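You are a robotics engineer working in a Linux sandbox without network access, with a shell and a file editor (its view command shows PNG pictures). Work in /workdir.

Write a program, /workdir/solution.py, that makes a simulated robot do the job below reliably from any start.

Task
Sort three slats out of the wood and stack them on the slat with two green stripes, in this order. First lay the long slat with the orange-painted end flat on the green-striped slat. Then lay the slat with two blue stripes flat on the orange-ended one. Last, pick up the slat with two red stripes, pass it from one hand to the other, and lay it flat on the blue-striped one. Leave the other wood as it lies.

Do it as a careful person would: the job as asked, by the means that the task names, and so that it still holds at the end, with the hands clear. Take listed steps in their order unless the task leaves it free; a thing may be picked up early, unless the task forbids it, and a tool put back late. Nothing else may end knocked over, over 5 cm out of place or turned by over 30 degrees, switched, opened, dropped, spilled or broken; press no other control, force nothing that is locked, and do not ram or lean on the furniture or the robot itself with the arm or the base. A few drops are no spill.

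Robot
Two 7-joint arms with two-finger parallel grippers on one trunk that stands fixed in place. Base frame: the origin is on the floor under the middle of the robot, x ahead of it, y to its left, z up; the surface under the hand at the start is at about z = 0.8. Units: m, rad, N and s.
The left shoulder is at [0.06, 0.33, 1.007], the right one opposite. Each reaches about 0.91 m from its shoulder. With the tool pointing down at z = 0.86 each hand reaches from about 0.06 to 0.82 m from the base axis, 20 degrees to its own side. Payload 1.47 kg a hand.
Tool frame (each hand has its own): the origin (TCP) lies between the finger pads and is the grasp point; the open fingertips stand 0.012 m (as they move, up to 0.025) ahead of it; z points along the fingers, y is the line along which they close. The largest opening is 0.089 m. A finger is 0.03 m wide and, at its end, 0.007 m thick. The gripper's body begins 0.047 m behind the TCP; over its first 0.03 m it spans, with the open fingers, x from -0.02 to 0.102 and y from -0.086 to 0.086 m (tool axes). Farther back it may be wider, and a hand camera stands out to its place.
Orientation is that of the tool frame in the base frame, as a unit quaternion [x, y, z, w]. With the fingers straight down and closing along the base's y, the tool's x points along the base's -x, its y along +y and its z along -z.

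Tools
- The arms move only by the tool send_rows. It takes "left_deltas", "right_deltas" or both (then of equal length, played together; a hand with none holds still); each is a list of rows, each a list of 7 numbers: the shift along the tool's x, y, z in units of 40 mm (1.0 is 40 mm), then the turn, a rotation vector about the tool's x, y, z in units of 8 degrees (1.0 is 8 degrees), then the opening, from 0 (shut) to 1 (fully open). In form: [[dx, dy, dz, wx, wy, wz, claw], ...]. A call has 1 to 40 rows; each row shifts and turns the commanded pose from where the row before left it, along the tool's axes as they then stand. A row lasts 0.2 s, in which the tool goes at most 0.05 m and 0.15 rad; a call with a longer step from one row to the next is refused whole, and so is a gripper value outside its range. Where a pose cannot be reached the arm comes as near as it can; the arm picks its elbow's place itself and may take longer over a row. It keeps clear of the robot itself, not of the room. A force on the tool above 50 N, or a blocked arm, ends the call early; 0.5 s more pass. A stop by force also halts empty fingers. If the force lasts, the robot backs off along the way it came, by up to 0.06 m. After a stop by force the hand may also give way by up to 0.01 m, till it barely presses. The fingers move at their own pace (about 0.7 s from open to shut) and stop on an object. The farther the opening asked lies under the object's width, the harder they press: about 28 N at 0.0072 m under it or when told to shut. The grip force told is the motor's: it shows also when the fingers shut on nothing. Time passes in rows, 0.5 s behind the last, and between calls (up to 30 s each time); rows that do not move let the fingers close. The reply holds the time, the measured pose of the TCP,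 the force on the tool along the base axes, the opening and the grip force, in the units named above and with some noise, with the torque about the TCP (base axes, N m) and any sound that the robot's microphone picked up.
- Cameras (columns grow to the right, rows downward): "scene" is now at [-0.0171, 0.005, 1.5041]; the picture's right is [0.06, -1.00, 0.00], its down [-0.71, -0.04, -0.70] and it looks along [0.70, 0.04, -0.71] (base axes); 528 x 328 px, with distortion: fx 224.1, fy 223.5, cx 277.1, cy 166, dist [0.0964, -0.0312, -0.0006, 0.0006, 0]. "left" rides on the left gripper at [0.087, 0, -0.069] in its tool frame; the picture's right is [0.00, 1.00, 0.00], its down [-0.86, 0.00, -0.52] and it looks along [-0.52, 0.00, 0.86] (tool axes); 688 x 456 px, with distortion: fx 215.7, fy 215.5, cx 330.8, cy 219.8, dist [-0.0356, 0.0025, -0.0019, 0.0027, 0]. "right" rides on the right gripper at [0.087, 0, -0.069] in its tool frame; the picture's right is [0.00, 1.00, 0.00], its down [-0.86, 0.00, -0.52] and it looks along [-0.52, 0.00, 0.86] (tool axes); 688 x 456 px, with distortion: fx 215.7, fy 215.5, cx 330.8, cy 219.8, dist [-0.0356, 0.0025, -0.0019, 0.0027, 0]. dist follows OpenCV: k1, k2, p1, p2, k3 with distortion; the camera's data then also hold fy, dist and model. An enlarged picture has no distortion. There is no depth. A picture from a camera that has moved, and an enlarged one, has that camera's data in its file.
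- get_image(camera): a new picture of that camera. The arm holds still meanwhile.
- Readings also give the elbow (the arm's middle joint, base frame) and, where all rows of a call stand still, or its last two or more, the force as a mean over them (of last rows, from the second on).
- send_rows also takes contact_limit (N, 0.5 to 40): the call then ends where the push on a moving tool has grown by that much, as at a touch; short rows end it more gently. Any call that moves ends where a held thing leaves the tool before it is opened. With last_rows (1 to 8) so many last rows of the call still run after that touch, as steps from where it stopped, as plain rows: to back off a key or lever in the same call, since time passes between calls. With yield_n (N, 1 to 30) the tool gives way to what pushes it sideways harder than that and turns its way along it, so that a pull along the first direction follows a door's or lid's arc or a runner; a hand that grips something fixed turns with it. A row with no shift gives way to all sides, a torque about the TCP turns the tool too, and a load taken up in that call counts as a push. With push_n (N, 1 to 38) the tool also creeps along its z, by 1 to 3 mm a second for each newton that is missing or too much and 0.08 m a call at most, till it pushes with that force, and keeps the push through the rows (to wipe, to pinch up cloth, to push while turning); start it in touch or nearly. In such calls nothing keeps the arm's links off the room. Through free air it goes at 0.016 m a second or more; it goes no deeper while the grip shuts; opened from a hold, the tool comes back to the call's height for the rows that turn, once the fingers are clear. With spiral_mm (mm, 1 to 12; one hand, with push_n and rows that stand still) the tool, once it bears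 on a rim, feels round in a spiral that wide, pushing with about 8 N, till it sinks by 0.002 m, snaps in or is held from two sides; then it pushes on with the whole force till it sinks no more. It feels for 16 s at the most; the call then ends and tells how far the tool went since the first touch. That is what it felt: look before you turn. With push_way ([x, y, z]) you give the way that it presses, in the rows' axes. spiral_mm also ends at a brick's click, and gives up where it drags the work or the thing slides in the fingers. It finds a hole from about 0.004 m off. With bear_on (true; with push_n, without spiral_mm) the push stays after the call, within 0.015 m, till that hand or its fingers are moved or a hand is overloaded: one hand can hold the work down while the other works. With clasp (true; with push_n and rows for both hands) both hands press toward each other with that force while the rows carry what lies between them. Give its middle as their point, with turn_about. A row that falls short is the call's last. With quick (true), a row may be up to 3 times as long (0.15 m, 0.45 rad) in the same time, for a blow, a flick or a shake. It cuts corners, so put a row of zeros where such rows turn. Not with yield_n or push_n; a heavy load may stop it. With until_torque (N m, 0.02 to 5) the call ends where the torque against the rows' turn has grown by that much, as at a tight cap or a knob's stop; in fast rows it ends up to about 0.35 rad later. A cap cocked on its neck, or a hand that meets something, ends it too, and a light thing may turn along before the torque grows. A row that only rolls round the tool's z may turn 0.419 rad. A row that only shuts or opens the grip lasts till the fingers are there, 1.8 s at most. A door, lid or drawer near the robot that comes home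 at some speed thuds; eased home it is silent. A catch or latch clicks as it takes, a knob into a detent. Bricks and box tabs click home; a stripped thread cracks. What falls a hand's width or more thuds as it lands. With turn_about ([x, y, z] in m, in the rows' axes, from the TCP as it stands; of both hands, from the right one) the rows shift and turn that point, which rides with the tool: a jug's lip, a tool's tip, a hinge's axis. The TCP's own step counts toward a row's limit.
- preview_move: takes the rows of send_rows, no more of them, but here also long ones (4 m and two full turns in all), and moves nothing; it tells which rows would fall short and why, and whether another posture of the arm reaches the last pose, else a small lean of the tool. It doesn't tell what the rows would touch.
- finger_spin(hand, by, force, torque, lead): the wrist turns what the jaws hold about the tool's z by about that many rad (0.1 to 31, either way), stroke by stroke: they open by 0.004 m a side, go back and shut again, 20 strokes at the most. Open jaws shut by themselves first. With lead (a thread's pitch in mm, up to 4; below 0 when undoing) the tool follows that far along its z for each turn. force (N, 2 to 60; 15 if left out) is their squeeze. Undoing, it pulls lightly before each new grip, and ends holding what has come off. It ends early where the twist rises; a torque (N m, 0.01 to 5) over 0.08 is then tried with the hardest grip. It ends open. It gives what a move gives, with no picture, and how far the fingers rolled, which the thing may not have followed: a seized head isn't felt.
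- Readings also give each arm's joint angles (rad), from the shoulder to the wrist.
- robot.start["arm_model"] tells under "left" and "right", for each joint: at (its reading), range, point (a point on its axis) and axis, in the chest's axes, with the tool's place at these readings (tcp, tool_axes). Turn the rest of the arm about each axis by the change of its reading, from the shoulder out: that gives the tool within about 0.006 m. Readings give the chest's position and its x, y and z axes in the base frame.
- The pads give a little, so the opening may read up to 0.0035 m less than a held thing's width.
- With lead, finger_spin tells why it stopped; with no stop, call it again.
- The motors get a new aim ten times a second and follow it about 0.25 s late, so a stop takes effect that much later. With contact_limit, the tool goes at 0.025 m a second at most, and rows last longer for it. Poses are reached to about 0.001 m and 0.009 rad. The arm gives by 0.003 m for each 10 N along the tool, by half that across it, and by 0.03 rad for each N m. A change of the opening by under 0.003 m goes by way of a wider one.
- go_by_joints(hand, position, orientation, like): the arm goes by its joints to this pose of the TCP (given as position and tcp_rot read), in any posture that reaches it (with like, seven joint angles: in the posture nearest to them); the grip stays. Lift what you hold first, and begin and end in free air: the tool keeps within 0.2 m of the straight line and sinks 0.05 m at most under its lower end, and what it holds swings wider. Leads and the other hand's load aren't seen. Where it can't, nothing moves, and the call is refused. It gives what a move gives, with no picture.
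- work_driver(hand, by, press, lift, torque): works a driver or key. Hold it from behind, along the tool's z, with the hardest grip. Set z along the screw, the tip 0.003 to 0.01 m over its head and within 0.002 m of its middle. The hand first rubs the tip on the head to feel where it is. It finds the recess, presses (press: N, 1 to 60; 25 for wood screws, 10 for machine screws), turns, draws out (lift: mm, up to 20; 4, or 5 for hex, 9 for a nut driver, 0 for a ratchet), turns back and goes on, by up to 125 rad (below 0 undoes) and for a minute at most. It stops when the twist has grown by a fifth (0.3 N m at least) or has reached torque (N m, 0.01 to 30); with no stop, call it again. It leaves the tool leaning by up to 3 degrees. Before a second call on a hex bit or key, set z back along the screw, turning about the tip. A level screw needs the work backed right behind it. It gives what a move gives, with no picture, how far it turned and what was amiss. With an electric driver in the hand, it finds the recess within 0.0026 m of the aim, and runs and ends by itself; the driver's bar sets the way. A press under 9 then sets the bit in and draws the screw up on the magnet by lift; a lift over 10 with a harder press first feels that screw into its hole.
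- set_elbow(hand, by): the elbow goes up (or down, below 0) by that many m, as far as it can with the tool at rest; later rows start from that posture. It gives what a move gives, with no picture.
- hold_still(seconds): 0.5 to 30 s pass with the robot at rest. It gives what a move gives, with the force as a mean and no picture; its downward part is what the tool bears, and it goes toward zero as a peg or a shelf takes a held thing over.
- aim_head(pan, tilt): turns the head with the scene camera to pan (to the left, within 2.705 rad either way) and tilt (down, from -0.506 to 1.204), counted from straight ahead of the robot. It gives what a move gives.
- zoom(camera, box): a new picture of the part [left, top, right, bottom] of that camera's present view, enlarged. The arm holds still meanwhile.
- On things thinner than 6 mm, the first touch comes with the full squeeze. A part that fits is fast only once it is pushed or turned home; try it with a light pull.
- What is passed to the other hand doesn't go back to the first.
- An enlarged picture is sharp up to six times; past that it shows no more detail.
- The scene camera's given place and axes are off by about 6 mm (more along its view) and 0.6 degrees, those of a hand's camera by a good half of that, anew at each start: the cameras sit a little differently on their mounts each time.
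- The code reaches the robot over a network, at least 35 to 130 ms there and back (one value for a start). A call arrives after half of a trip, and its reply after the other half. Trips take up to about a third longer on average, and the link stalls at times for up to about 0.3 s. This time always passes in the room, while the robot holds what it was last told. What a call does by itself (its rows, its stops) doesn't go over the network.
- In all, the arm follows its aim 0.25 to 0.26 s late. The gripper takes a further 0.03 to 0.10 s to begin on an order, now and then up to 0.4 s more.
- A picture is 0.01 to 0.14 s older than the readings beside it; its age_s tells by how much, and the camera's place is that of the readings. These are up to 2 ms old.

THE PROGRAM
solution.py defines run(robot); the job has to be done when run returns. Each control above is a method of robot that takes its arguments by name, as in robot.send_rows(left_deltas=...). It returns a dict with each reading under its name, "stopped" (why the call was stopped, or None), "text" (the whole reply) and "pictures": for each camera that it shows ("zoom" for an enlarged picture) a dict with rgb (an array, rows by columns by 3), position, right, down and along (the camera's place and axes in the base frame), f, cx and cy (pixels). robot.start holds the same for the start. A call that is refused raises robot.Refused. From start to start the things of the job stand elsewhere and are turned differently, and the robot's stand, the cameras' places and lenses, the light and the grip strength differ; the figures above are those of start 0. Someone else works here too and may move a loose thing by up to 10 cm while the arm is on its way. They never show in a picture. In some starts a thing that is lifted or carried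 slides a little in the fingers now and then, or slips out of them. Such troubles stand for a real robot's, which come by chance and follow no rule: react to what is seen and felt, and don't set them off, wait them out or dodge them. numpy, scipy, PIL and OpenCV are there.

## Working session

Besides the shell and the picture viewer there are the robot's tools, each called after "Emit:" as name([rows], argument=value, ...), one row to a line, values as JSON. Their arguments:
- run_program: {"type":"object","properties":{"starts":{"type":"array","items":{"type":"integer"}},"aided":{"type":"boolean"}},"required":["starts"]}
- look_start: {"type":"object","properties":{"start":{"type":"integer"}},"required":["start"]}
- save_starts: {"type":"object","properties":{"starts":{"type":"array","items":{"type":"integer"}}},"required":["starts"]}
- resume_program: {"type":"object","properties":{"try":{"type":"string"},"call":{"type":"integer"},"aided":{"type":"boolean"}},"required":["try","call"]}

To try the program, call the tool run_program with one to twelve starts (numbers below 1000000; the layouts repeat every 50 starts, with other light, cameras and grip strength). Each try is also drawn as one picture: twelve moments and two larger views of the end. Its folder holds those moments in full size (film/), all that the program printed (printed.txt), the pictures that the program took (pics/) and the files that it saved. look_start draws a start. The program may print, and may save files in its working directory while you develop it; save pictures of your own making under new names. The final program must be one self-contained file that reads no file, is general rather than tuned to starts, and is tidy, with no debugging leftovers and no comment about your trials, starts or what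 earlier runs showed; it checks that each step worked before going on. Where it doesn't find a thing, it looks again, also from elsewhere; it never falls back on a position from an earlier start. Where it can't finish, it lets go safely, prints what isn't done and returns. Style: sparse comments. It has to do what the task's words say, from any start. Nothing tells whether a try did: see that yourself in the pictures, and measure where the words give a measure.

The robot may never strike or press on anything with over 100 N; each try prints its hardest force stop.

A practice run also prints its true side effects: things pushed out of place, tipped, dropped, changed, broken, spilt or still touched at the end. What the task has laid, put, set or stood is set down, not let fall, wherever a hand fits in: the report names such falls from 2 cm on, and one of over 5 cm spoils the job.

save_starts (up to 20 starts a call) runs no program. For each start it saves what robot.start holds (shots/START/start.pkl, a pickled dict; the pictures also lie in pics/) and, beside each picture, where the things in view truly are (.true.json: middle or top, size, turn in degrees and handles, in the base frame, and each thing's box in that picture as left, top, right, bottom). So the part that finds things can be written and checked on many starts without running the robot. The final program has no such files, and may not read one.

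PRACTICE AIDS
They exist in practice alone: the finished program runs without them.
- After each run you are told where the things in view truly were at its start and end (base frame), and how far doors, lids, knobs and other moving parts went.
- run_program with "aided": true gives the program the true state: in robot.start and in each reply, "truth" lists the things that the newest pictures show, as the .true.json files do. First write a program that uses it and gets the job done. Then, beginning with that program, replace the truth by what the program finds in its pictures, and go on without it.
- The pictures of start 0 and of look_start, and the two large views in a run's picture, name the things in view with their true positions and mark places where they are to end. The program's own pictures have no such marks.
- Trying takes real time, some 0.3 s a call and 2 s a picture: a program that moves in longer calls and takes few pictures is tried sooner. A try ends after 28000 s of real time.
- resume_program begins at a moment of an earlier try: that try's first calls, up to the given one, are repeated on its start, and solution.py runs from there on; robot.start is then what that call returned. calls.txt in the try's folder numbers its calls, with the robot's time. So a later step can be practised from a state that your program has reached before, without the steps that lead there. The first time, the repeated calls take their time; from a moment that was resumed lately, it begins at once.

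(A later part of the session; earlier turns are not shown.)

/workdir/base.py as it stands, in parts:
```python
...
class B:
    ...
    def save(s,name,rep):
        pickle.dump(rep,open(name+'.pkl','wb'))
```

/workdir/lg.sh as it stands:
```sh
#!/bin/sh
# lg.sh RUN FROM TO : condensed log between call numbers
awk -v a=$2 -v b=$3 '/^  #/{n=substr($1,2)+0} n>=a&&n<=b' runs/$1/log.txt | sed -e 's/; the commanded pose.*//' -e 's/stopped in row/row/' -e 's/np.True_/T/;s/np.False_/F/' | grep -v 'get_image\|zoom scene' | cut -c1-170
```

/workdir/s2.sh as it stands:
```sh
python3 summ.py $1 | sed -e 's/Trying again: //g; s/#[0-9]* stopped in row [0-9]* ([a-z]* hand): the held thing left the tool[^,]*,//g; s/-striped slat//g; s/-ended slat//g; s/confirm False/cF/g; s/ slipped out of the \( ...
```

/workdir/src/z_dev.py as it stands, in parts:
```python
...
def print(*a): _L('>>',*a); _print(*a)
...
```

```bash
cd /workdir && sh s2.sh 012 1100
```

```text
012_start1 qmax [1.2 1.  0.8 2.5] elb 27 | #26 TD orange 0.013 -0.05 0.0, #30 the orange FELL l, d9.4, d9.4, d9.4, drag40, #85 TD blue -0.041 -0.05 0.0, #89 the blue FELL r, drag40, #154 TD red 0.03 -0.035 0.1, #158 the red FELL l, drag60, drag60, drag60, drag60, #240 blk, #253 blk, #268 blk, #279 blk, #293 blk, #293 the red could not be picked up., drag70, drag70, drag70, drag80, #373 blk, #386 blk, #399 blk, #411 blk, #424 blk, #424 the red could not be picked up., drag80, drag80, drag80, drag80, #495 blk, #508 blk, #521 blk, #533 blk, #545 blk, #545 the red could not be picked up., drag80, drag80, drag89, drag89, #623 blk, #638 blk, #651 blk, #663 blk, #676 blk, #676 the red could not be picked up., drag90, drag90, drag90, drag90, #756 blk, #770 blk, #783 blk, #795 blk, #808 blk, #808 the red could not be picked up., drag90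, drag90, drag90, drag90, #885 cF, d8.3, #901 the blue may have left its place., #906 the left hand did not get to its place., #910 the left hand did not get to its place., #914 the left hand did not get to its place., #918 the left hand did not get to its place
012_start6 qmax [1.  0.8 0.4 2.7] elb 2 | #25 TD orange -0.077 -0.015 -0.1, #29 the orange FELL l, drag40, #84 TD blue 0.057 -0.035 0.0, #88 the blue FELL r, drag140, #136 F21, #138 blk, drag80, drag40, drag10, #219 TD red -0.048 -0.05 0.0, #222 the red FELL l, #267 Giving up: the red is nowhere to be seen., #271 Not done: the red is not on the blue.
012_start12 qmax [0.9 0.9 0.7 2.6] elb 3 | #28 TD orange 0.057 -0.035 -0.3, #32 the orange FELL l, #60 The orange does not lie well; laying it again., drag70, drag10, drag10, drag10, d3.6, drag40, #150 TD blue -0.004 -0.03 -0.1, #154 the blue FELL r, drag140, drag10, d7.4, #191 The blue slid in the fingers; taking a new grip., drag60,  #250 the red FELL r, d10.2, #280 TD red -0.023 -0.04 -0.3, #284 the red FELL l
012_start13 qmax [2.3 2.3 0.8 2.7] elb 8 | #27 TD orange 0.051 -0.015 -0.3, #31 the orange FELL l, drag40, #88 TD blue 0.016 -0.03 -0.3, #92 the blue FELL r, d7.1, d7.1, d7.1, drag40, #158 TD red -0.013 -0.04 0.0, #162 the red FELL l, drag70, drag10, #202 the blue may have left its place., #211 The blue does not lie well; laying it again., #229 the orange may have left its place., #239 The orange does not lie well; laying it again.
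012_start14 qmax [1.  0.8 0.5 2.5] elb 7 | #28 TD orange 0.078 -0.015 -0.3, #32 the orange FELL l, drag40, #87 TD blue -0.031 -0.05 0.3, #91 the blue FELL r, drag80, drag40, #168 TD red 0.054 -0.03 -0.3, #172 the red FELL l, drag30
```

View /workdir/runs/012_start6/film.png

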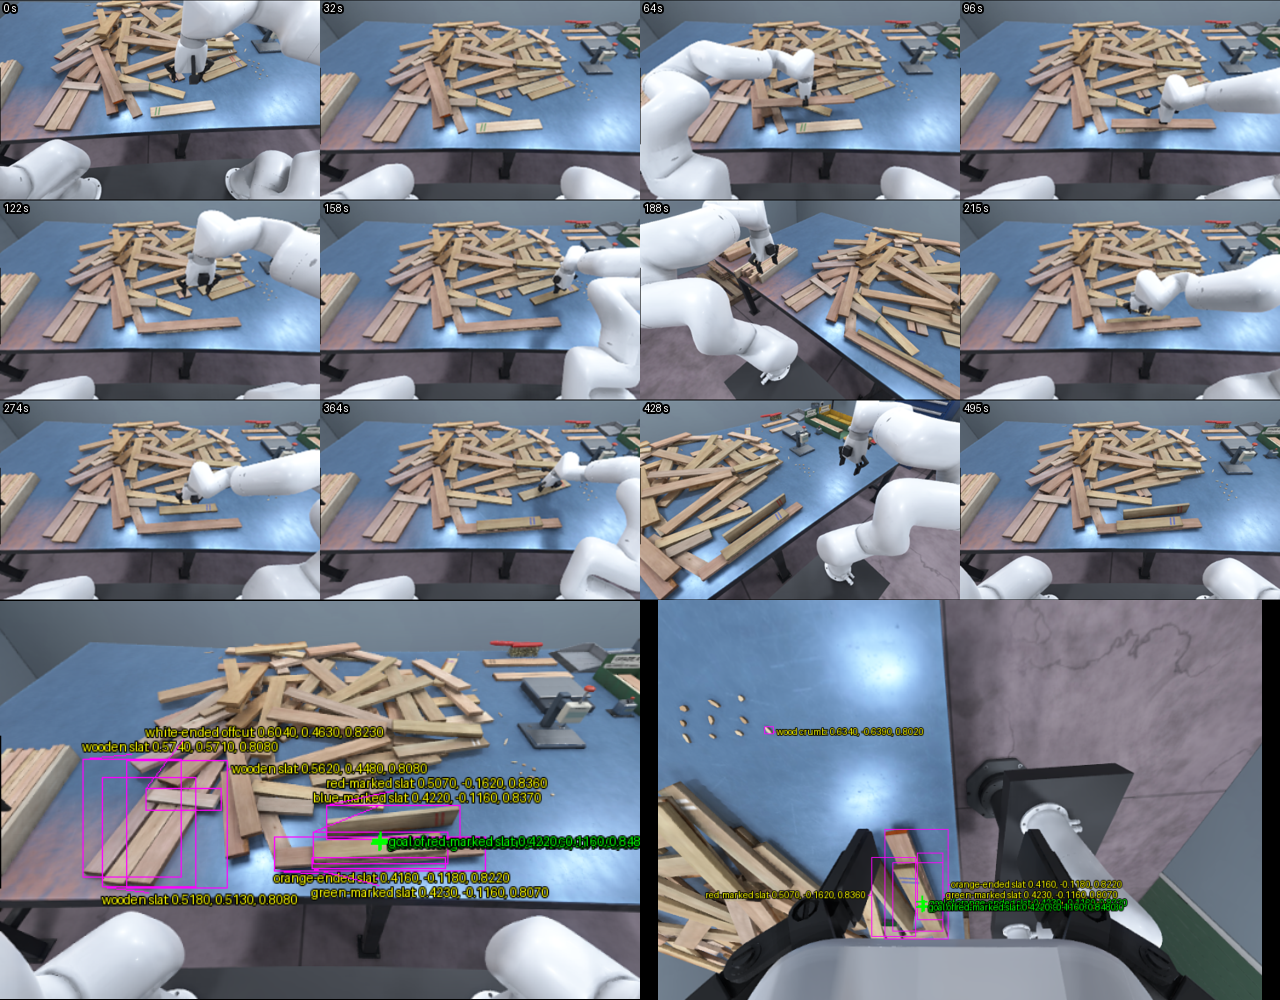

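```bash
cd /workdir && ls runs/012_start6/film | head -20; python3 - <<'EOF'
from PIL import Image
import glob
f=sorted(glob.glob('runs/012_start6/film/*.png'))
ims=[Image.open(f[i]).convert('RGB') for i in (1,4,8,9)]
w,h=ims[0].size; print(w,h)
box=(int(w*.25),int(h*.35),int(w*.85),int(h*.8))
ims=[i.crop(box).resize((680,int(680*(box[3]-box[1])/(box[2]-box[0])))) for i in ims]
W,H=ims[0].size; o=Image.new('RGB',(2*W,2*H))
for k,i in enumerate(ims): o.paste(i,(k%2*W,k//2*H))
o.save('/tmp/m.png')
EOF
```

```text
00_0s.png
01_32s.png
02_64s.png
03_96s.png
04_122s.png
05_158s.png
06_188s.png
07_215s.png
08_274s.png
09_364s.png
10_428s.png
11_495s.png
640 400
```

View /tmp/m.png

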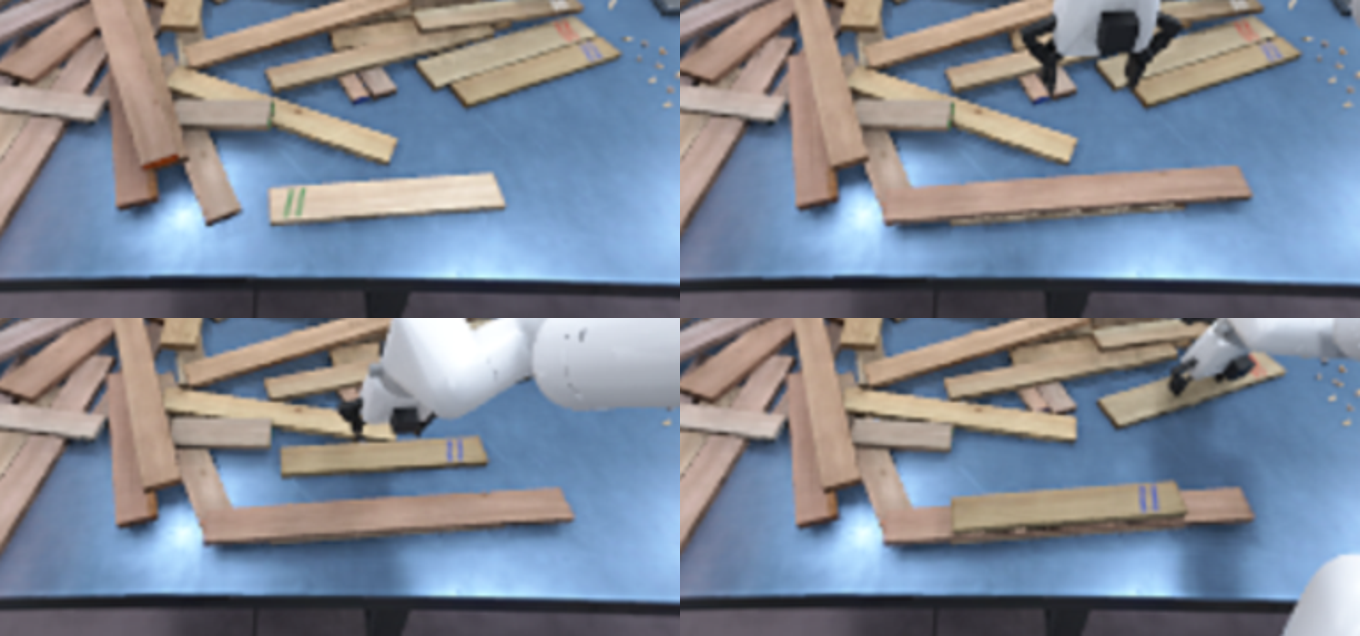

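```bash
cd /workdir && f() { ./lg.sh $1 $2 $3 | awk '/^best/{b=$0;next} {if(b)print b; b=""; print}' | sed -e 's/ q \[[^]]*\]//' | cut -c1-130; }; f 012_start1 158 196 | tail -42; echo; f 012_start1 897 908
```

```text
  #158 left 338.7 1 [0.4446, 0.0262, 0.8796] F [0.6, 0.3, 0.1] op 0.0888  
      T blue-s [0.417, -0.12, 0.837] -91.0 0 [0.83, 0.845]
      T red-st [0.468, -0.084, 0.832] -91.0 48 [0.8, 0.864]
  #159 hold_still 
>> Trying again: the red-striped slat slipped out of the left hand.
  #160 left 344.7 20 [0.301, 0.6003, 1.0774] F [0.5, 0.0, 0.4] op 0.0888  
best red-st n88 [ 0.4352 -0.0887  0.8298] yaw -78.9 pitch -0.1 roll -0.0 sides 0.00 ends 1 mark 0.15 sc 0.13
  #168 aim_head 
  #172 aim_head 
  #176 right 355.1 14 [0.4194, -0.0963, 1.1137] F [0.6, -0.3, 1.0] op 0.0887  
best red-st n220 [ 0.4615 -0.0893  0.8123] yaw -91.1 pitch -0.5 roll -0.0 sides 0.54 ends 1 mark 0.59 sc 0.68
  #178 right 359.4 13 [0.4171, -0.101, 1.1135] F [0.3, -0.6, 0.7] op 0.0887  
best red-st n336 [ 0.462  -0.0849  0.8206] yaw -91.0 pitch -0.5 roll -0.2 sides 0.69 ends 2 mark 0.82 sc 1.16
  #180 aim_head 
  #182 right 365.7 14 [0.2989, -0.6002, 1.0774] F [0.5, 0.2, 0.2] op 0.0887  
  #183 left 370.1 19 [0.446, -0.0835, 1.0091] F [0.4, -0.5, 0.3] op 0.0888  
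best red-st n513 [ 0.4771 -0.084   0.8388] yaw -91.1 pitch -0.6 roll -46.5 sides 1.00 ends 2 mark 1.00 sc 1.87
choose_grip flip 3 outset -0.0100 lean 0.200 depth 0.0055
plan_slide [ 0.038 -0.047  0.   ]
  #185 left 377.9 4 [0.4764, -0.0841, 0.9139] F [-0.8, -0.8, 1.0] op 0.0888  
best red-st n15 [ 0.4759 -0.0837  0.8378] yaw -91.1 pitch -0.5 roll -46.7 sides 0.91 ends 2 mark 1.00 sc 1.71
  #187 left 380.4 6 [0.4773, -0.0835, 0.886] F [-0.1, -0.5, 0.0] op 0.0888  
  #188 left 384.2 34 [0.4782, -0.0841, 0.8596] F [1.2, -0.3, 0.3] op 0.0888 row 16 (left hand): touch
      T blue-s [0.416, -0.12, 0.837] -91.0 0 [0.83, 0.845]
  #189 left 385.7 4 [0.4789, -0.0848, 0.8583] F [2.0, 1.7, 7.6] op 0.0891  
  #190 left 388.1 9 [0.5188, -0.1359, 0.8315] F [-0.4, -0.5, 0.7] op 0.0886  
      T red-st [0.467, -0.084, 0.832] -91.0 47 [0.8, 0.863]
  #191 left 389.3 3 [0.5185, -0.1342, 0.8813] F [0.5, 0.2, -0.8] op 0.0886  
  #192 left 391.1 6 [0.4983, -0.1317, 1.0293] F [0.7, 0.8, 0.6] op 0.0886  
  #193 set_elbow 392.2 [0.4977, -0.132, 1.0288] swivel 0.29 
best red-st n399 [ 0.4766 -0.082   0.8377] yaw -91.0 pitch -0.3 roll -45.8 sides 1.00 ends 2 mark 1.00 sc 1.89
  #195 left 399.7 3 [0.4589, -0.0802, 1.0294] F [0.8, 0.3, -0.4] op 0.0886  
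best red-st n513 [ 0.476  -0.0822  0.8368] yaw -91.1 pitch -0.2 roll -46.1 sides 1.00 ends 2 mark 1.00 sc 1.90
choose_grip flip 3 outset 0.0000 lean 0.200 depth 0.0055
plan_slide [ 0.038 -0.047  0.   ]

  #897 left 2001.8 6 [0.4791, -0.0817, 0.8325] F [-0.3, 0.0, 1.0] op 0.0889  
  #898 left 2003.5 1 [0.48, -0.0817, 0.8343] F [0.0, 0.6, 3.7] op 0.0728  
      T red-st [0.474, -0.083, 0.822] -91.0 25 [0.8, 0.845]
align_camera (array([-0.    ,  0.0003, -0.0018]), array([-0.    ,  0.    , -0.0026]))
grasp ('held', 'flip 0 outset 0.0000 lean -0.009 depth 0.0083')
  #899 left 2005.2 5 [0.4793, -0.0812, 0.8889] F [1.1, 0.3, -3.2] op 0.0728  
      T red-st [0.474, -0.083, 0.877] -91.0 26 [0.854, 0.9]
best red-st n78 [ 0.4791 -0.0802  0.8883] yaw -89.6 pitch 2.9 roll -25.7 sides 0.44 ends 0 mark 0.00 sc 0.53
gauge (True, 'flip 0 outset 0.0000 lean -0.009 depth 0.0083', 'dz -3.2 tilt 25.7/26')
  #901 left 2008.9 10 [0.5156, -0.2169, 0.8652] F [-0.1, 0.2, -0.5] op 0.0728  
      T red-st [0.516, -0.219, 0.852] -91.0 1 [0.842, 0.862]
      T red-st [0.515, -0.219, 0.85] -91.0 1 [0.84, 0.86]
best blue-s n53 [ 0.3922 -0.1182  0.845 ] yaw -90.7 pitch -0.0 roll -0.0 sides 1.00 ends 1 mark 1.00 sc 1.64
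>> Trying again: the blue-striped slat may have left its place.
  #903 left 2012.0 3 [0.514, -0.2138, 0.8638] F [-0.4, 0.7, -2.5] op 0.0728  
      T red-st [0.514, -0.216, 0.851] -91.0 1 [0.841, 0.861]
  #904 left 2013.2 8 [0.5207, -0.2218, 0.8601] F [-0.5, -0.4, -2.0] op 0.0728  
      T red-st [0.52, -0.224, 0.847] -91.0 1 [0.836, 0.857]
  #905 left 2014.3 6 [0.5205, -0.2223, 0.8587] F [-0.7, 0.2, -2.6] op 0.0728  
      T red-st [0.52, -0.224, 0.846] -91.0 1 [0.836, 0.856]
  #906 left 2015.3 6 [0.5211, -0.2229, 0.8579] F [0.0, -0.6, -2.0] op 0.0728  
      T red-st [0.521, -0.225, 0.845] -91.0 1 [0.834, 0.855]
>> Trying again: the left hand did not get to its place.
  #907 left 2016.5 3 [0.5123, -0.2145, 0.8636] F [0.4, -0.7, -2.0] op 0.0728  
      T red-st [0.512, -0.217, 0.851] -91.0 0 [0.842, 0.86]
  #908 left 2017.8 8 [0.5206, -0.2227, 0.8591] F [0.0, 0.2, -1.4] op 0.0728  
      T red-st [0.521, -0.225, 0.846] -91.0 1 [0.836, 0.856]
```

```bash
cd /workdir && f() { ./lg.sh $1 $2 $3 | awk '/^best/{b=$0;next} {if(b)print b; b=""; print}' | sed -e 's/ q \[[^]]*\]//' | cut -c1-130; }; f 012_start12 32 61 | grep -v "op 0.08\|op 0.000" | tail -32; f 012_start12 62 118 | grep "plan_\| T \|gauge\|grasp\|choose"
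```

```text
  #42 right 113.5 2 [0.4723, -0.0471, 0.8765] F [-0.6, -0.6, 0.1] op 0.0  
      T orange [0.479, -0.047, 0.835] 53.0 11 [0.807, 0.863]
best orange n25 [ 0.4762 -0.0528  0.8329] yaw -127.0 pitch -3.1 roll 7.9 sides 0.90 ends 0 mark 0.00 sc 0.90
confirm True
  #48 right 120.9 1 [0.4773, -0.0486, 0.8506] F [0.2, -0.4, 0.7] op 0.0555  
      T orange [0.481, -0.048, 0.835] 53.0 10 [0.807, 0.863]
align_camera (array([0., 0., 0.]), array([0., 0., 0.]))
grasp ('held', 'flip 0 outset -0.0004 lean -0.000 depth 0.0127')
  #49 right 122.4 5 [0.4776, -0.0476, 0.9095] F [0.1, 0.2, -2.2] op 0.0555  
      T orange [0.481, -0.047, 0.894] 53.0 10 [0.866, 0.921]
best orange n104 [ 0.4799 -0.0484  0.8929] yaw -127.6 pitch -1.1 roll 7.8 sides 0.29 ends 0 mark 0.00 sc 0.61
gauge (True, 'flip 0 outset -0.0004 lean -0.000 depth 0.0127', 'dz -0.9 tilt 8.4/10')
  #51 right 125.4 7 [0.5834, -0.0198, 0.9113] F [0.5, -0.3, -1.7] op 0.0553  
      T orange [0.584, -0.018, 0.89] 71.0 0 [0.881, 0.899]
best green- n3 [ 0.4299 -0.0938  0.815 ] yaw 70.4 pitch 0.0 roll -0.0 sides 1.00 ends 2 mark 1.00 sc 2.13
check_base [ 0.4299 -0.0935  0.815 ] yaw 70.7 pitch 0.0 roll 0.0
      T orange [0.584, -0.019, 0.89] 71.0 0 [0.881, 0.9]
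best orange n104 [ 0.5835 -0.0193  0.8929] yaw -109.3 pitch -1.4 roll -0.1 sides 0.00 ends 0 mark 0.00 sc 0.58
gauge (True, 'flip 0 outset -0.0004 lean -0.000 depth 0.0127', 'dz 4.7 tilt 0.3/0')
  #54 right 128.4 7 [0.4278, -0.0945, 0.8633] F [0.0, -0.1, -3.5] op 0.0553  
      T orange [0.428, -0.093, 0.842] 71.0 0 [0.834, 0.85]
best orange n104 [ 0.428  -0.094   0.8424] yaw -109.4 pitch -1.0 roll -0.1 sides 0.38 ends 0 mark 0.00 sc 0.70
gauge (True, 'flip 0 outset -0.0004 lean -0.000 depth 0.0127', 'dz 4.7 tilt 0.2/0')
  #56 right 130.2 3 [0.431, -0.0954, 0.8514] F [-0.3, 0.2, -2.8] op 0.0553  
      T orange [0.432, -0.094, 0.83] 71.0 0 [0.821, 0.839]
  #57 right 132.1 14 [0.4298, -0.0951, 0.8439] F [-0.5, -0.1, -0.8] op 0.0553 row 7 (right hand): touch
      T orange [0.43, -0.094, 0.823] 71.0 0 [0.815, 0.831]
      T orange [0.43, -0.094, 0.822] 71.0 0 [0.815, 0.83]
set_down [ 0.43   -0.0947  0.8348] yaw -109.3 pitch 0.0 roll 0.3
best orange n399 [ 0.4284 -0.0937  0.8202] yaw -109.3 pitch 0.0 roll -0.3 sides 1.00 ends 2 mark 0.00 sc 1.72
>> The orange-ended slat does not lie well; laying it again.
verify [ 0.43   -0.0946  0.8201] yaw -109.3 pitch 0.0 roll 0.0
choose_grip flip 0 outset 0.0000 lean 0.000 depth 0.0135
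plan_slide [ 0.046 -0.053  0.   ]
      T orange [0.477, -0.142, 0.807] 71.0 0 [0.8, 0.815]
choose_grip flip 0 outset 0.0000 lean 0.000 depth 0.0135
plan_slide [ 0.008 -0.006  0.   ]
      T orange [0.49, -0.15, 0.807] 71.0 0 [0.8, 0.815]
choose_grip flip 0 outset 0.0000 lean 0.000 depth 0.0135
plan_slide [ 0.   -0.01  0.  ]
      T orange [0.493, -0.162, 0.807] 71.0 0 [0.8, 0.815]
choose_grip flip 0 outset 0.0000 lean 0.000 depth 0.0135
plan_slide [ 0.   -0.01  0.  ]
      T orange [0.494, -0.172, 0.807] 71.0 0 [0.8, 0.815]
choose_grip flip 0 outset 0.0000 lean 0.000 depth 0.0135
      T orange [0.495, -0.172, 0.807] 71.0 0 [0.8, 0.815]
grasp ('held', 'flip 0 outset 0.0000 lean 0.000 depth 0.0126')
      T orange [0.495, -0.171, 0.846] 71.0 0 [0.838, 0.853]
gauge (True, 'flip 0 outset 0.0000 lean -0.010 depth 0.0127', 'dz 0.3 tilt 0.5/0')
      T orange [0.583, -0.019, 0.892] 71.0 1 [0.882, 0.902]
      T orange [0.583, -0.02, 0.892] 71.0 1 [0.882, 0.902]
gauge (True, 'flip 0 outset 0.0000 lean -0.010 depth 0.0124', 'dz -0.3 tilt 0.0/1')
      T orange [0.427, -0.096, 0.839] 71.0 1 [0.829, 0.849]
gauge (True, 'flip 0 outset 0.0000 lean -0.012 depth 0.0036', 'dz -0.0 tilt 0.1/1')
      T orange [0.43, -0.096, 0.835] 71.0 1 [0.825, 0.845]
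```

```bash
cd /workdir && ls && wc -l src/*.py && cat src/a_head.py src/b_vision.py
```

```text
base.py
build.sh
data.py
ed.py
lg.sh
m.png
m2.png
mont.py
off.py
pics
pm.py
prog.py
proto.py
runs
s2.sh
shots
show.py
solution.py
src
src_v1
src_v2
start0
summ.py
t_find.py
t_gauge.py
t_roll.py
t_tilt.py
t_tilt2.py
t_track.py
vis.py
x_drop.py
x_look.py
   99 src/a_head.py
  282 src/b_vision.py
  267 src/c_robot.py
  537 src/d_job.py
   50 src/z_dev.py
 1235 total
"""Stack the orange-ended, blue-striped and red-striped slats on the green-striped one."""
from contextlib import suppress
from dataclasses import dataclass, replace
from itertools import product

import cv2
import numpy as np
from scipy.optimize import least_squares
from scipy.spatial.transform import Rotation

TABLE = 0.8
THICK = 0.015
OPEN = 0.089
UP = np.array([0.0, 0.0, 1.0])
TOOL_DOWN = np.diag([-1.0, 1.0, -1.0])


@dataclass(frozen=True)
class Slat:
    name: str
    length: float
    width: float
    mark_at: float  # distance of the mark from the middle

    def corners(self, pose, margin=0.0):
        signs = np.array([[1, 1], [1, -1], [-1, -1], [-1, 1]])
        return pose.p + signs * [self.length / 2 + margin, self.width / 2 + margin] @ pose.R[:, :2].T

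    def sunk(self, pose):
        """How far this pose would put the slat into the table."""
        return max(0.0, TABLE + THICK * pose.R[2, 2] - self.corners(pose)[:, 2].min())


GREEN = Slat("green-striped slat", 0.360, 0.060, 0.140)
ORANGE = Slat("orange-ended slat", 0.553, 0.055, 0.280)
BLUE = Slat("blue-striped slat", 0.350, 0.057, 0.124)
RED = Slat("red-striped slat", 0.378, 0.073, 0.140)


@dataclass(frozen=True)
class Pose:
    """A frame. A slat's lies in the middle of its top face, with x toward the mark."""
    p: np.ndarray
    R: np.ndarray

    def __matmul__(self, other):
        return Pose(self.p + self.R @ other.p, self.R @ other.R)

    def inverse(self):
        return Pose(-self.R.T @ self.p, self.R.T)

    def shifted(self, by):
        return Pose(self.p + by, self.R)

    def local(self, x=0.0, y=0.0, z=0.0, turn=(0.0, 0.0, 0.0)):
        return self @ Pose(np.array([x, y, z], float), rotation(turn))

    @property
    def yaw(self):
        return np.arctan2(self.R[1, 0], self.R[0, 0])

    @property
    def tilt(self):
        return np.arccos(min(1.0, abs(self.R[2, 2])))


SAME = Pose(np.zeros(3), np.eye(3))


def rotation(vector):
    return Rotation.from_rotvec(np.asarray(vector, float)).as_matrix()


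def level(p, yaw):
    return Pose(np.asarray(p, float), rotation(UP * yaw))


def wrap(angle):
    return (angle + np.pi) % (2 * np.pi) - np.pi


def unit(v):
    return v / max(np.linalg.norm(v), 1e-9)


def flat(v):
    return v * [1.0, 1.0, 0.0]


def span(limit, step):
    n = int(round(limit / step))
    return np.arange(-n, n + 1) * step


def tip_ahead(opening):
    """How far the fingertips stand ahead of the TCP; their links swing forward as they shut."""
    return np.sqrt(0.055 ** 2 - (0.0355 - (OPEN - opening) / 2) ** 2) - 0.030


# ---------------------------------------------------------------- vision

@dataclass(frozen=True)
class Fit:
    pose: Pose
    sides: float  # share of the worse long edge that was found
    ends: int
    mark: float
    score: float

    @property
    def marked(self):
        return self.mark > 0.5

    def shows(self, slat, expected=False):
        """Whether this is the slat. The orange paint is often out of sight; then its length has to tell."""
        if self.marked:
            return self.sides >= (0.45 if expected else 0.6) and self.ends >= 1
        return slat is ORANGE and self.sides >= (0.55 if expected else 0.75) and self.ends == 2


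def box_mean(image, columns, rows):
    return cv2.blur(image, (int(columns) | 1, int(rows) | 1))


class View:
    """One picture, undistorted and in log colours, with the robot's parts (point clouds) masked out."""

    def __init__(self, picture, correction=SAME, parts=()):
        rgb = picture["rgb"].astype(np.float32)
        K = np.array([[picture["f"], 0, picture["cx"]],
                      [0, picture.get("fy", picture["f"]), picture["cy"]], [0, 0, 1.0]])
        seen = np.ones(rgb.shape[:2], np.float32)
        if picture.get("dist") is not None:
            pad, raw = 25, K.copy()
            K[:2, 2] += pad
            size = (rgb.shape[1] + 2 * pad, rgb.shape[0] + 2 * pad)
            maps = cv2.initUndistortRectifyMap(raw, np.array(picture["dist"], float), None, K, size, cv2.CV_32FC1)
            rgb = cv2.remap(rgb, *maps, cv2.INTER_CUBIC, borderMode=cv2.BORDER_REPLICATE).clip(0, 255)
            seen = cv2.remap(seen, *maps, cv2.INTER_NEAREST)
        axes = np.column_stack([picture["right"], picture["down"], picture["along"]])
        camera = correction @ Pose(np.array(picture["position"], float), axes)
        self.position, self.M = camera.p, K @ camera.R.T
        self.f = K[0, 0]
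        for part in parts:
            outline = self.project(part).clip(-1e4, 1e4)
            cv2.fillConvexPoly(seen, cv2.convexHull(outline.round().astype(np.int32)), 0)
        self.seen = cv2.erode(seen, np.ones((5, 5)), borderValue=0)
        self.log = np.log(rgb + 12)
        self.colours = self._colours()

    def _colours(self):
        """Masks of wood and of each paint, judged against the usual wood colour in this picture."""
        log = cv2.GaussianBlur(self.log, (0, 0), 0.6)
        warm = (log[..., 0] - log[..., 2] > 0.12) & (log.mean(2) > 4.7) & (self.seen > 0)
        wood = np.median(log[warm], axis=0) if warm.sum() > 200 else np.log([200, 180, 155])
        r, g, b = np.moveaxis(log - wood, 2, 0)
        masks = {"wood": b - r < 0.32,
                 GREEN: (g - r > 0.16) & (g - b > 0.06),
                 BLUE: (b - r > 0.35) & (r + b - 2 * g > 0.2) & (b > -0.35),
                 RED: (r - g > 0.27) & (g - b < 0.2) & (r > -0.6),
                 ORANGE: (r - g > 0.33) & (g - b > 0.4)}
        return {key: mask.astype(np.float32) * self.seen for key, mask in masks.items()}

    def project(self, points):
        q = (points - self.position) @ self.M.T
        return q[..., :2] / np.maximum(q[..., 2:], 1e-3)

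    def ray(self, pixel):
        return np.linalg.solve(self.M, [pixel[0], pixel[1], 1.0])

    def sample(self, image, centre, du, dv, nu, nv):
        """The image on the grid centre + i * du + j * dv, |i| <= nu, |j| <= nv, with rows along j."""
        H = self.M @ np.column_stack([du, dv, centre - nu * du - nv * dv - self.position])
        return cv2.warpPerspective(image, H, (2 * nu + 1, 2 * nv + 1),
                                   flags=cv2.INTER_LINEAR | cv2.WARP_INVERSE_MAP)

    def marks(self, slat):
        """Pixels of the biggest patches of this slat's paint that have wood around them."""
        paint = self.colours[slat]
        reach = max(3, int(0.02 * self.f / np.linalg.norm(self.position[2] - TABLE) / 1.3))
        joined = cv2.dilate(paint, np.ones((reach, reach))).astype(np.uint8)
        count, labels = cv2.connectedComponents(joined)
        found = []
        for label in range(1, count):
            region = labels == label
            rows, columns = np.nonzero(region & (paint > 0))
            if len(rows) < 10:
                continue
            pixel = np.array([columns.mean(), rows.mean()])
            ray = self.ray(pixel)
            if ray[2] > -0.1:
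                continue
            depth = (TABLE + THICK - self.position[2]) / ray[2]
            area = len(rows) * (depth / self.f) ** 2
            if 5e-5 < area < 2e-3 and self.colours["wood"][region & (paint == 0)].mean() > 0.5:
                found.append((area, pixel))
        return [pixel for _, pixel in sorted(found, key=lambda item: -item[0])[:6]]

    def find(self, slat):
        """Fits of the slat that begin at a patch of its paint, the best first."""
        fits = []
        for pixel in self.marks(slat):
            ray = self.ray(pixel)
            guesses = []
            for height, yaw in product(TABLE + THICK * np.arange(1, 7), np.arange(0, 2 * np.pi, 0.01 / slat.length)):
                mark = self.position + ray * (height - self.position[2]) / ray[2]
                guess = level(mark, yaw).local(x=-slat.mark_at)
                facing = slat is not ORANGE or ray @ guess.R[:, 0] < 0
                spine = self.sample(self.colours["wood"], guess.p, guess.R[:, 0] * slat.length / 40, UP, 16, 0)
                if facing and spine.mean() > 0.6:
                    guesses.append(guess)
            if guesses:
                fits.append(self.best(slat, guesses, 0.016, 0.010))
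        return sorted((fit for fit in fits if fit.marked or fit.shows(slat)), key=lambda fit: -fit.score)

    def track(self, slat, pose, along, across, turn=0.0, rise=0.0, pitch=0.0, roll=0.0, fixed=""):
        """The best fit within these distances and angles of the pose."""
        sight = unit(self.position - pose.p)
        sight, step = sight / max(sight[2], 0.3), 0.025 * np.linalg.norm(self.position - pose.p)
        guesses = []
        for yaw, nod, cant in product(span(turn, 0.008 / slat.length), span(pitch, 0.05), span(roll, 0.1)):
            R = rotation(UP * yaw) @ pose.R
            turned = Pose(pose.p, rotation(unit(np.cross(UP, R[:, 0])) * nod) @ R).local(turn=(cant, 0, 0))
            lowest = turned.shifted(sight * max(0.0, slat.sunk(turned.shifted(-UP * rise)) - 0.012))
            guesses += [lowest.shifted(sight * dz) for dz in span(rise, step)]
        return self.best(slat, guesses, along, across, fixed)

    def tilted(self, slat, fit):
        """The fit, or a clearly better one of the slat leaning on something."""
        for _ in range(3):
            pitched = self.track(slat, fit.pose, 0.05, 0.016, turn=0.04, rise=0.025, pitch=0.2)
            rolled = self.track(slat, fit.pose, 0.03, 0.024, turn=0.02, rise=0.025, roll=0.9)
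            other = max(pitched, rolled, key=lambda fit: fit.score)
            if other.score < fit.score + 0.06:
                break
            fit = other
        return fit

    def clutter(self, slat, pose, cell, nu, nv):
        """Maps, in the slat's plane and axes, of the rims of other wood and of what is out of sight."""
        grid = (pose.p, pose.R[:, 0] * cell, pose.R[:, 1] * cell, nu, nv)
        log = cv2.GaussianBlur(self.sample(self.log, *grid), (0, 0), 0.7)
        seen = cv2.erode(self.sample(self.seen, *grid), np.ones((7, 7))) > 0.5
        warmth = log[..., 0] - log[..., 2]
        own = np.median(warmth[nv - 8:nv + 8, nu - 40:nu + 40])
        slope = np.hypot(cv2.Sobel(log, cv2.CV_32F, 1, 0, ksize=1), cv2.Sobel(log, cv2.CV_32F, 0, 1, ksize=1)).max(2)
        # The lamp's glare on the table can be as warm as wood, but has no sharp rim.
        rims = cv2.dilate(((slope > 0.2) & seen).astype(np.uint8), np.ones((9, 9))) * (warmth > own - 0.28) * seen
        eye = pose.R.T @ (self.position - pose.p)
        top = slat.corners(SAME, margin=0.004)[:, :2]
        corners = np.vstack([top, top + (eye[:2] - top) * THICK / (eye[2] + THICK)]) / cell + [nu, nv]
        cv2.fillConvexPoly(rims, cv2.convexHull(corners.round().astype(np.int32)), 0)
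        return rims.astype(np.float32), (~seen).astype(np.float32)

    def best(self, slat, guesses, along, across, fixed=""):
        """The best fit from these guesses; the letters of xyz, r(oll), p(itch) and (ya)w in fixed stay as guessed."""
        layers = np.dstack([self.seen, self.colours["wood"], self.colours[slat]])
        ranked = sorted((self._match(slat, layers, guess, along, across) for guess in guesses),
                        key=lambda match: -match[0])
        fits, tried = [], []
        for _, pose in ranked[:60]:
            if len(tried) < 5 and all(np.linalg.norm(pose.p - other.p) > 0.008 or abs(wrap(pose.yaw - other.yaw)) > 0.04
                                      for other in tried):
                tried.append(pose)
                pose, sides, ends = self._refine(slat, pose, fixed)
                unlikely = 0.4 * min(pose.tilt, 0.1) + 0.1 * pose.tilt + 25 * max(0.0, slat.sunk(pose) - 0.014)
                score = self._match(slat, layers, pose, 0, 0)[0] + 0.3 * sides + 0.1 * ends - unlikely
                fits.append(Fit(pose, sides, ends, self._mark(slat, pose), score))
        return max(fits, key=lambda fit: fit.score)

    def _match(self, slat, layers, pose, along, across):
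        """Slide the slat's outline over the plane of the pose; gives the best score and its place."""
        a, b = int(slat.length / 0.004), int(slat.width / 0.004)
        du, dv = pose.R[:, 0] * slat.length / (2 * a), pose.R[:, 1] * slat.width / (2 * b)
        ru, rv = int(along / 0.002), int(across / 0.002)
        nu, nv = a + ru + 14, b + rv + 3
        log = self.sample(self.log, pose.p, du, dv, nu, nv)
        seen, wood, paint = cv2.split(self.sample(layers, pose.p, du, dv, nu, nv))
        seen = cv2.erode(seen, np.ones((3, 3)))

        def edges(dx, dy, columns, rows):
            step = box_mean(cv2.Sobel(log, cv2.CV_32F, dx, dy, ksize=1), columns, rows)
            energy = cv2.transform(step * step, np.full((1, 3), 1 / 3))
            return energy / (energy + 0.08 ** 2) * seen

        def at(image, i=0, j=0):
            return image[nv + j - rv:nv + j + rv + 1, nu + i - ru:nu + i + ru + 1]

        lengthwise, unseen = edges(0, 1, 11, 1), 1 - seen
        sides = box_mean(lengthwise + 0.45 * unseen, 2 * a, 1)
        ends = box_mean(edges(1, 0, 1, 7) + 0.45 * unseen, 1, 2 * b - 4)
        flaws = box_mean(2 * lengthwise + 1.5 * (seen - wood - paint).clip(0) + 0.15 * unseen, 2 * a - 4, 2 * b - 6)
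        mark = (box_mean(paint, 19, 2 * b) / 0.15).clip(0, 1)
        score = (0.5 * (at(sides, j=b) + at(sides, j=-b)) + 0.25 * (at(ends, a) + at(ends, -a))
                 - at(flaws) + 0.4 * at(mark, round(slat.mark_at / np.linalg.norm(du))))
        score = score - 1e-4 * (np.abs(np.arange(-ru, ru + 1)) + np.abs(np.arange(-rv, rv + 1))[:, None])
        j, i = np.unravel_index(score.argmax(), score.shape)
        return float(score[j, i]), pose.shifted((i - ru) * du + (j - rv) * dv)

    def _edge_points(self, slat, pose, window):
        """For each visible piece of the outline: its edge, its middle, and the nearby image edge if any."""
        half = np.array([slat.length, slat.width]) / 2
        height = abs((self.position - pose.p) @ pose.R[:, 2])
        pieces = []
        for axis, sign in product((1, 0), (-1, 1)):
            count = int(slat.length / np.clip(0.13 * height, 0.01, 0.028)) if axis else 2
            run, out = pose.R[:, 1 - axis], pose.R[:, axis] * sign
            size = 2 * (half[1 - axis] - 0.004) / count
            for k in range(count):
                spot = np.zeros(3)
                spot[axis], spot[1 - axis] = sign * half[axis], (k - (count - 1) / 2) * size
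                centre = pose.p + pose.R @ spot
                if (self.M @ (centre - self.position))[2] < 0.02:
                    continue
                start, ahead, aside = self.project(np.array([centre, centre + run * 1e-3, centre + out * 1e-3]))
                (x, y), (dx, dy) = unit(ahead - start), aside - start
                pixel = 1e-3 / max(abs(x * dy - y * dx), 0.05)
                step, n = pixel / 3, int(3 * max(window / pixel, 1.5)) + 3
                grid = (centre, run * size / 16, out * step, 8, n)
                if self.sample(self.seen, *grid).min() < 0.5:
                    continue
                profile = self.sample(self.log, *grid).mean(1)
                strength = np.sqrt(((profile[6:] - profile[:-6]) ** 2).mean(1))
                offsets = np.arange(3 - n, n - 2)
                peak = (strength * np.exp(-0.5 * (offsets / (n - 3)) ** 2)).argmax()
                near = slice(max(0, peak - 2), peak + 3)
                peak = near.start + strength[near].argmax()
                point = None
                if strength[peak] > 0.035 and 0 < peak < len(offsets) - 1:
                    left, top, right = strength[peak - 1:peak + 2]
                    offset = offsets[peak] + np.clip(0.5 * (right - left) / max(2 * top - left - right, 1e-6), -1, 1)
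                    point = centre + out * step * offset
                pieces.append((axis, sign, spot, point, pixel))
        return pieces

    def _refine(self, slat, start, fixed):
        stiffness = 1 / np.array([0.02, 0.02, 0.015, 0.02, 0.04, 0.1])
        stiffness[["xyzrpw".index(letter) for letter in fixed]] *= 300
        change, pose = np.zeros(6), start
        for window in (0.005, 0.003, 0.002):
            hits = [piece for piece in self._edge_points(slat, pose, window) if piece[3] is not None]
            if len(hits) < 5:
                break
            spots = np.array([piece[2] for piece in hits])
            runs = np.eye(3)[[1 - piece[0] for piece in hits]]
            rays = np.array([unit(piece[3] - self.position) for piece in hits])

            def misses(values):
                trial = start.local(*values[:3], turn=values[3:])
                normals = np.cross(trial.p + spots @ trial.R.T - self.position, runs @ trial.R.T)
                pixels = self.f * (normals * rays).sum(1) / np.linalg.norm(normals, axis=1) / 0.6
                return np.r_[np.sign(pixels) * np.sqrt(np.log1p(pixels ** 2)), values * stiffness]

            change = least_squares(misses, change, x_scale=[1, 1, 1, 5, 5, 5], max_nfev=15).x
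            pose = start.local(*change[:3], turn=change[3:])
        shares = {}
        for axis, sign, spot, point, pixel in self._edge_points(slat, pose, 0.002):
            close = point is not None and np.linalg.norm(point - pose.p - pose.R @ spot) < max(0.0012, pixel)
            shares.setdefault((axis, sign), []).append(close)
        sides = min(sum(shares.get((1, sign), [])) / max(4, len(shares.get((1, sign), []))) for sign in (-1, 1))
        return pose, sides, sum(any(shares.get((0, sign), [])) for sign in (-1, 1))

    def _mark(self, slat, pose):
        """How clearly the slat's own mark shows on this pose: a painted end face, or two stripes."""
        paint, across = self.colours[slat], pose.R[:, 1] * slat.width / 28
        if slat is ORANGE:
            face = pose.local(x=slat.length / 2, z=-THICK / 2)
            if (self.position - face.p) @ pose.R[:, 0] < 0.05:
                return 0.0
            return float(self.sample(paint, face.p, pose.R[:, 2] * 0.001, across, 5, 10).mean())
        middle, best = pose.local(x=slat.mark_at).p, 0.0
        for slant in span(0.4, 0.2):
            slanted = across + pose.R[:, 0] * slant * slat.width / 28
            profile = self.sample(paint, middle, pose.R[:, 0] * 0.001, slanted, 36, 8).mean(0)
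            for gap in range(14, 24, 2):
                for i in range(10, len(profile) - gap - 10):
                    bare = (profile[i - 10] + profile[i + gap // 2] + profile[i + gap + 10]) / 3
                    best = max(best, min(profile[i], profile[i + gap]) - bare)
        return float(best)
```

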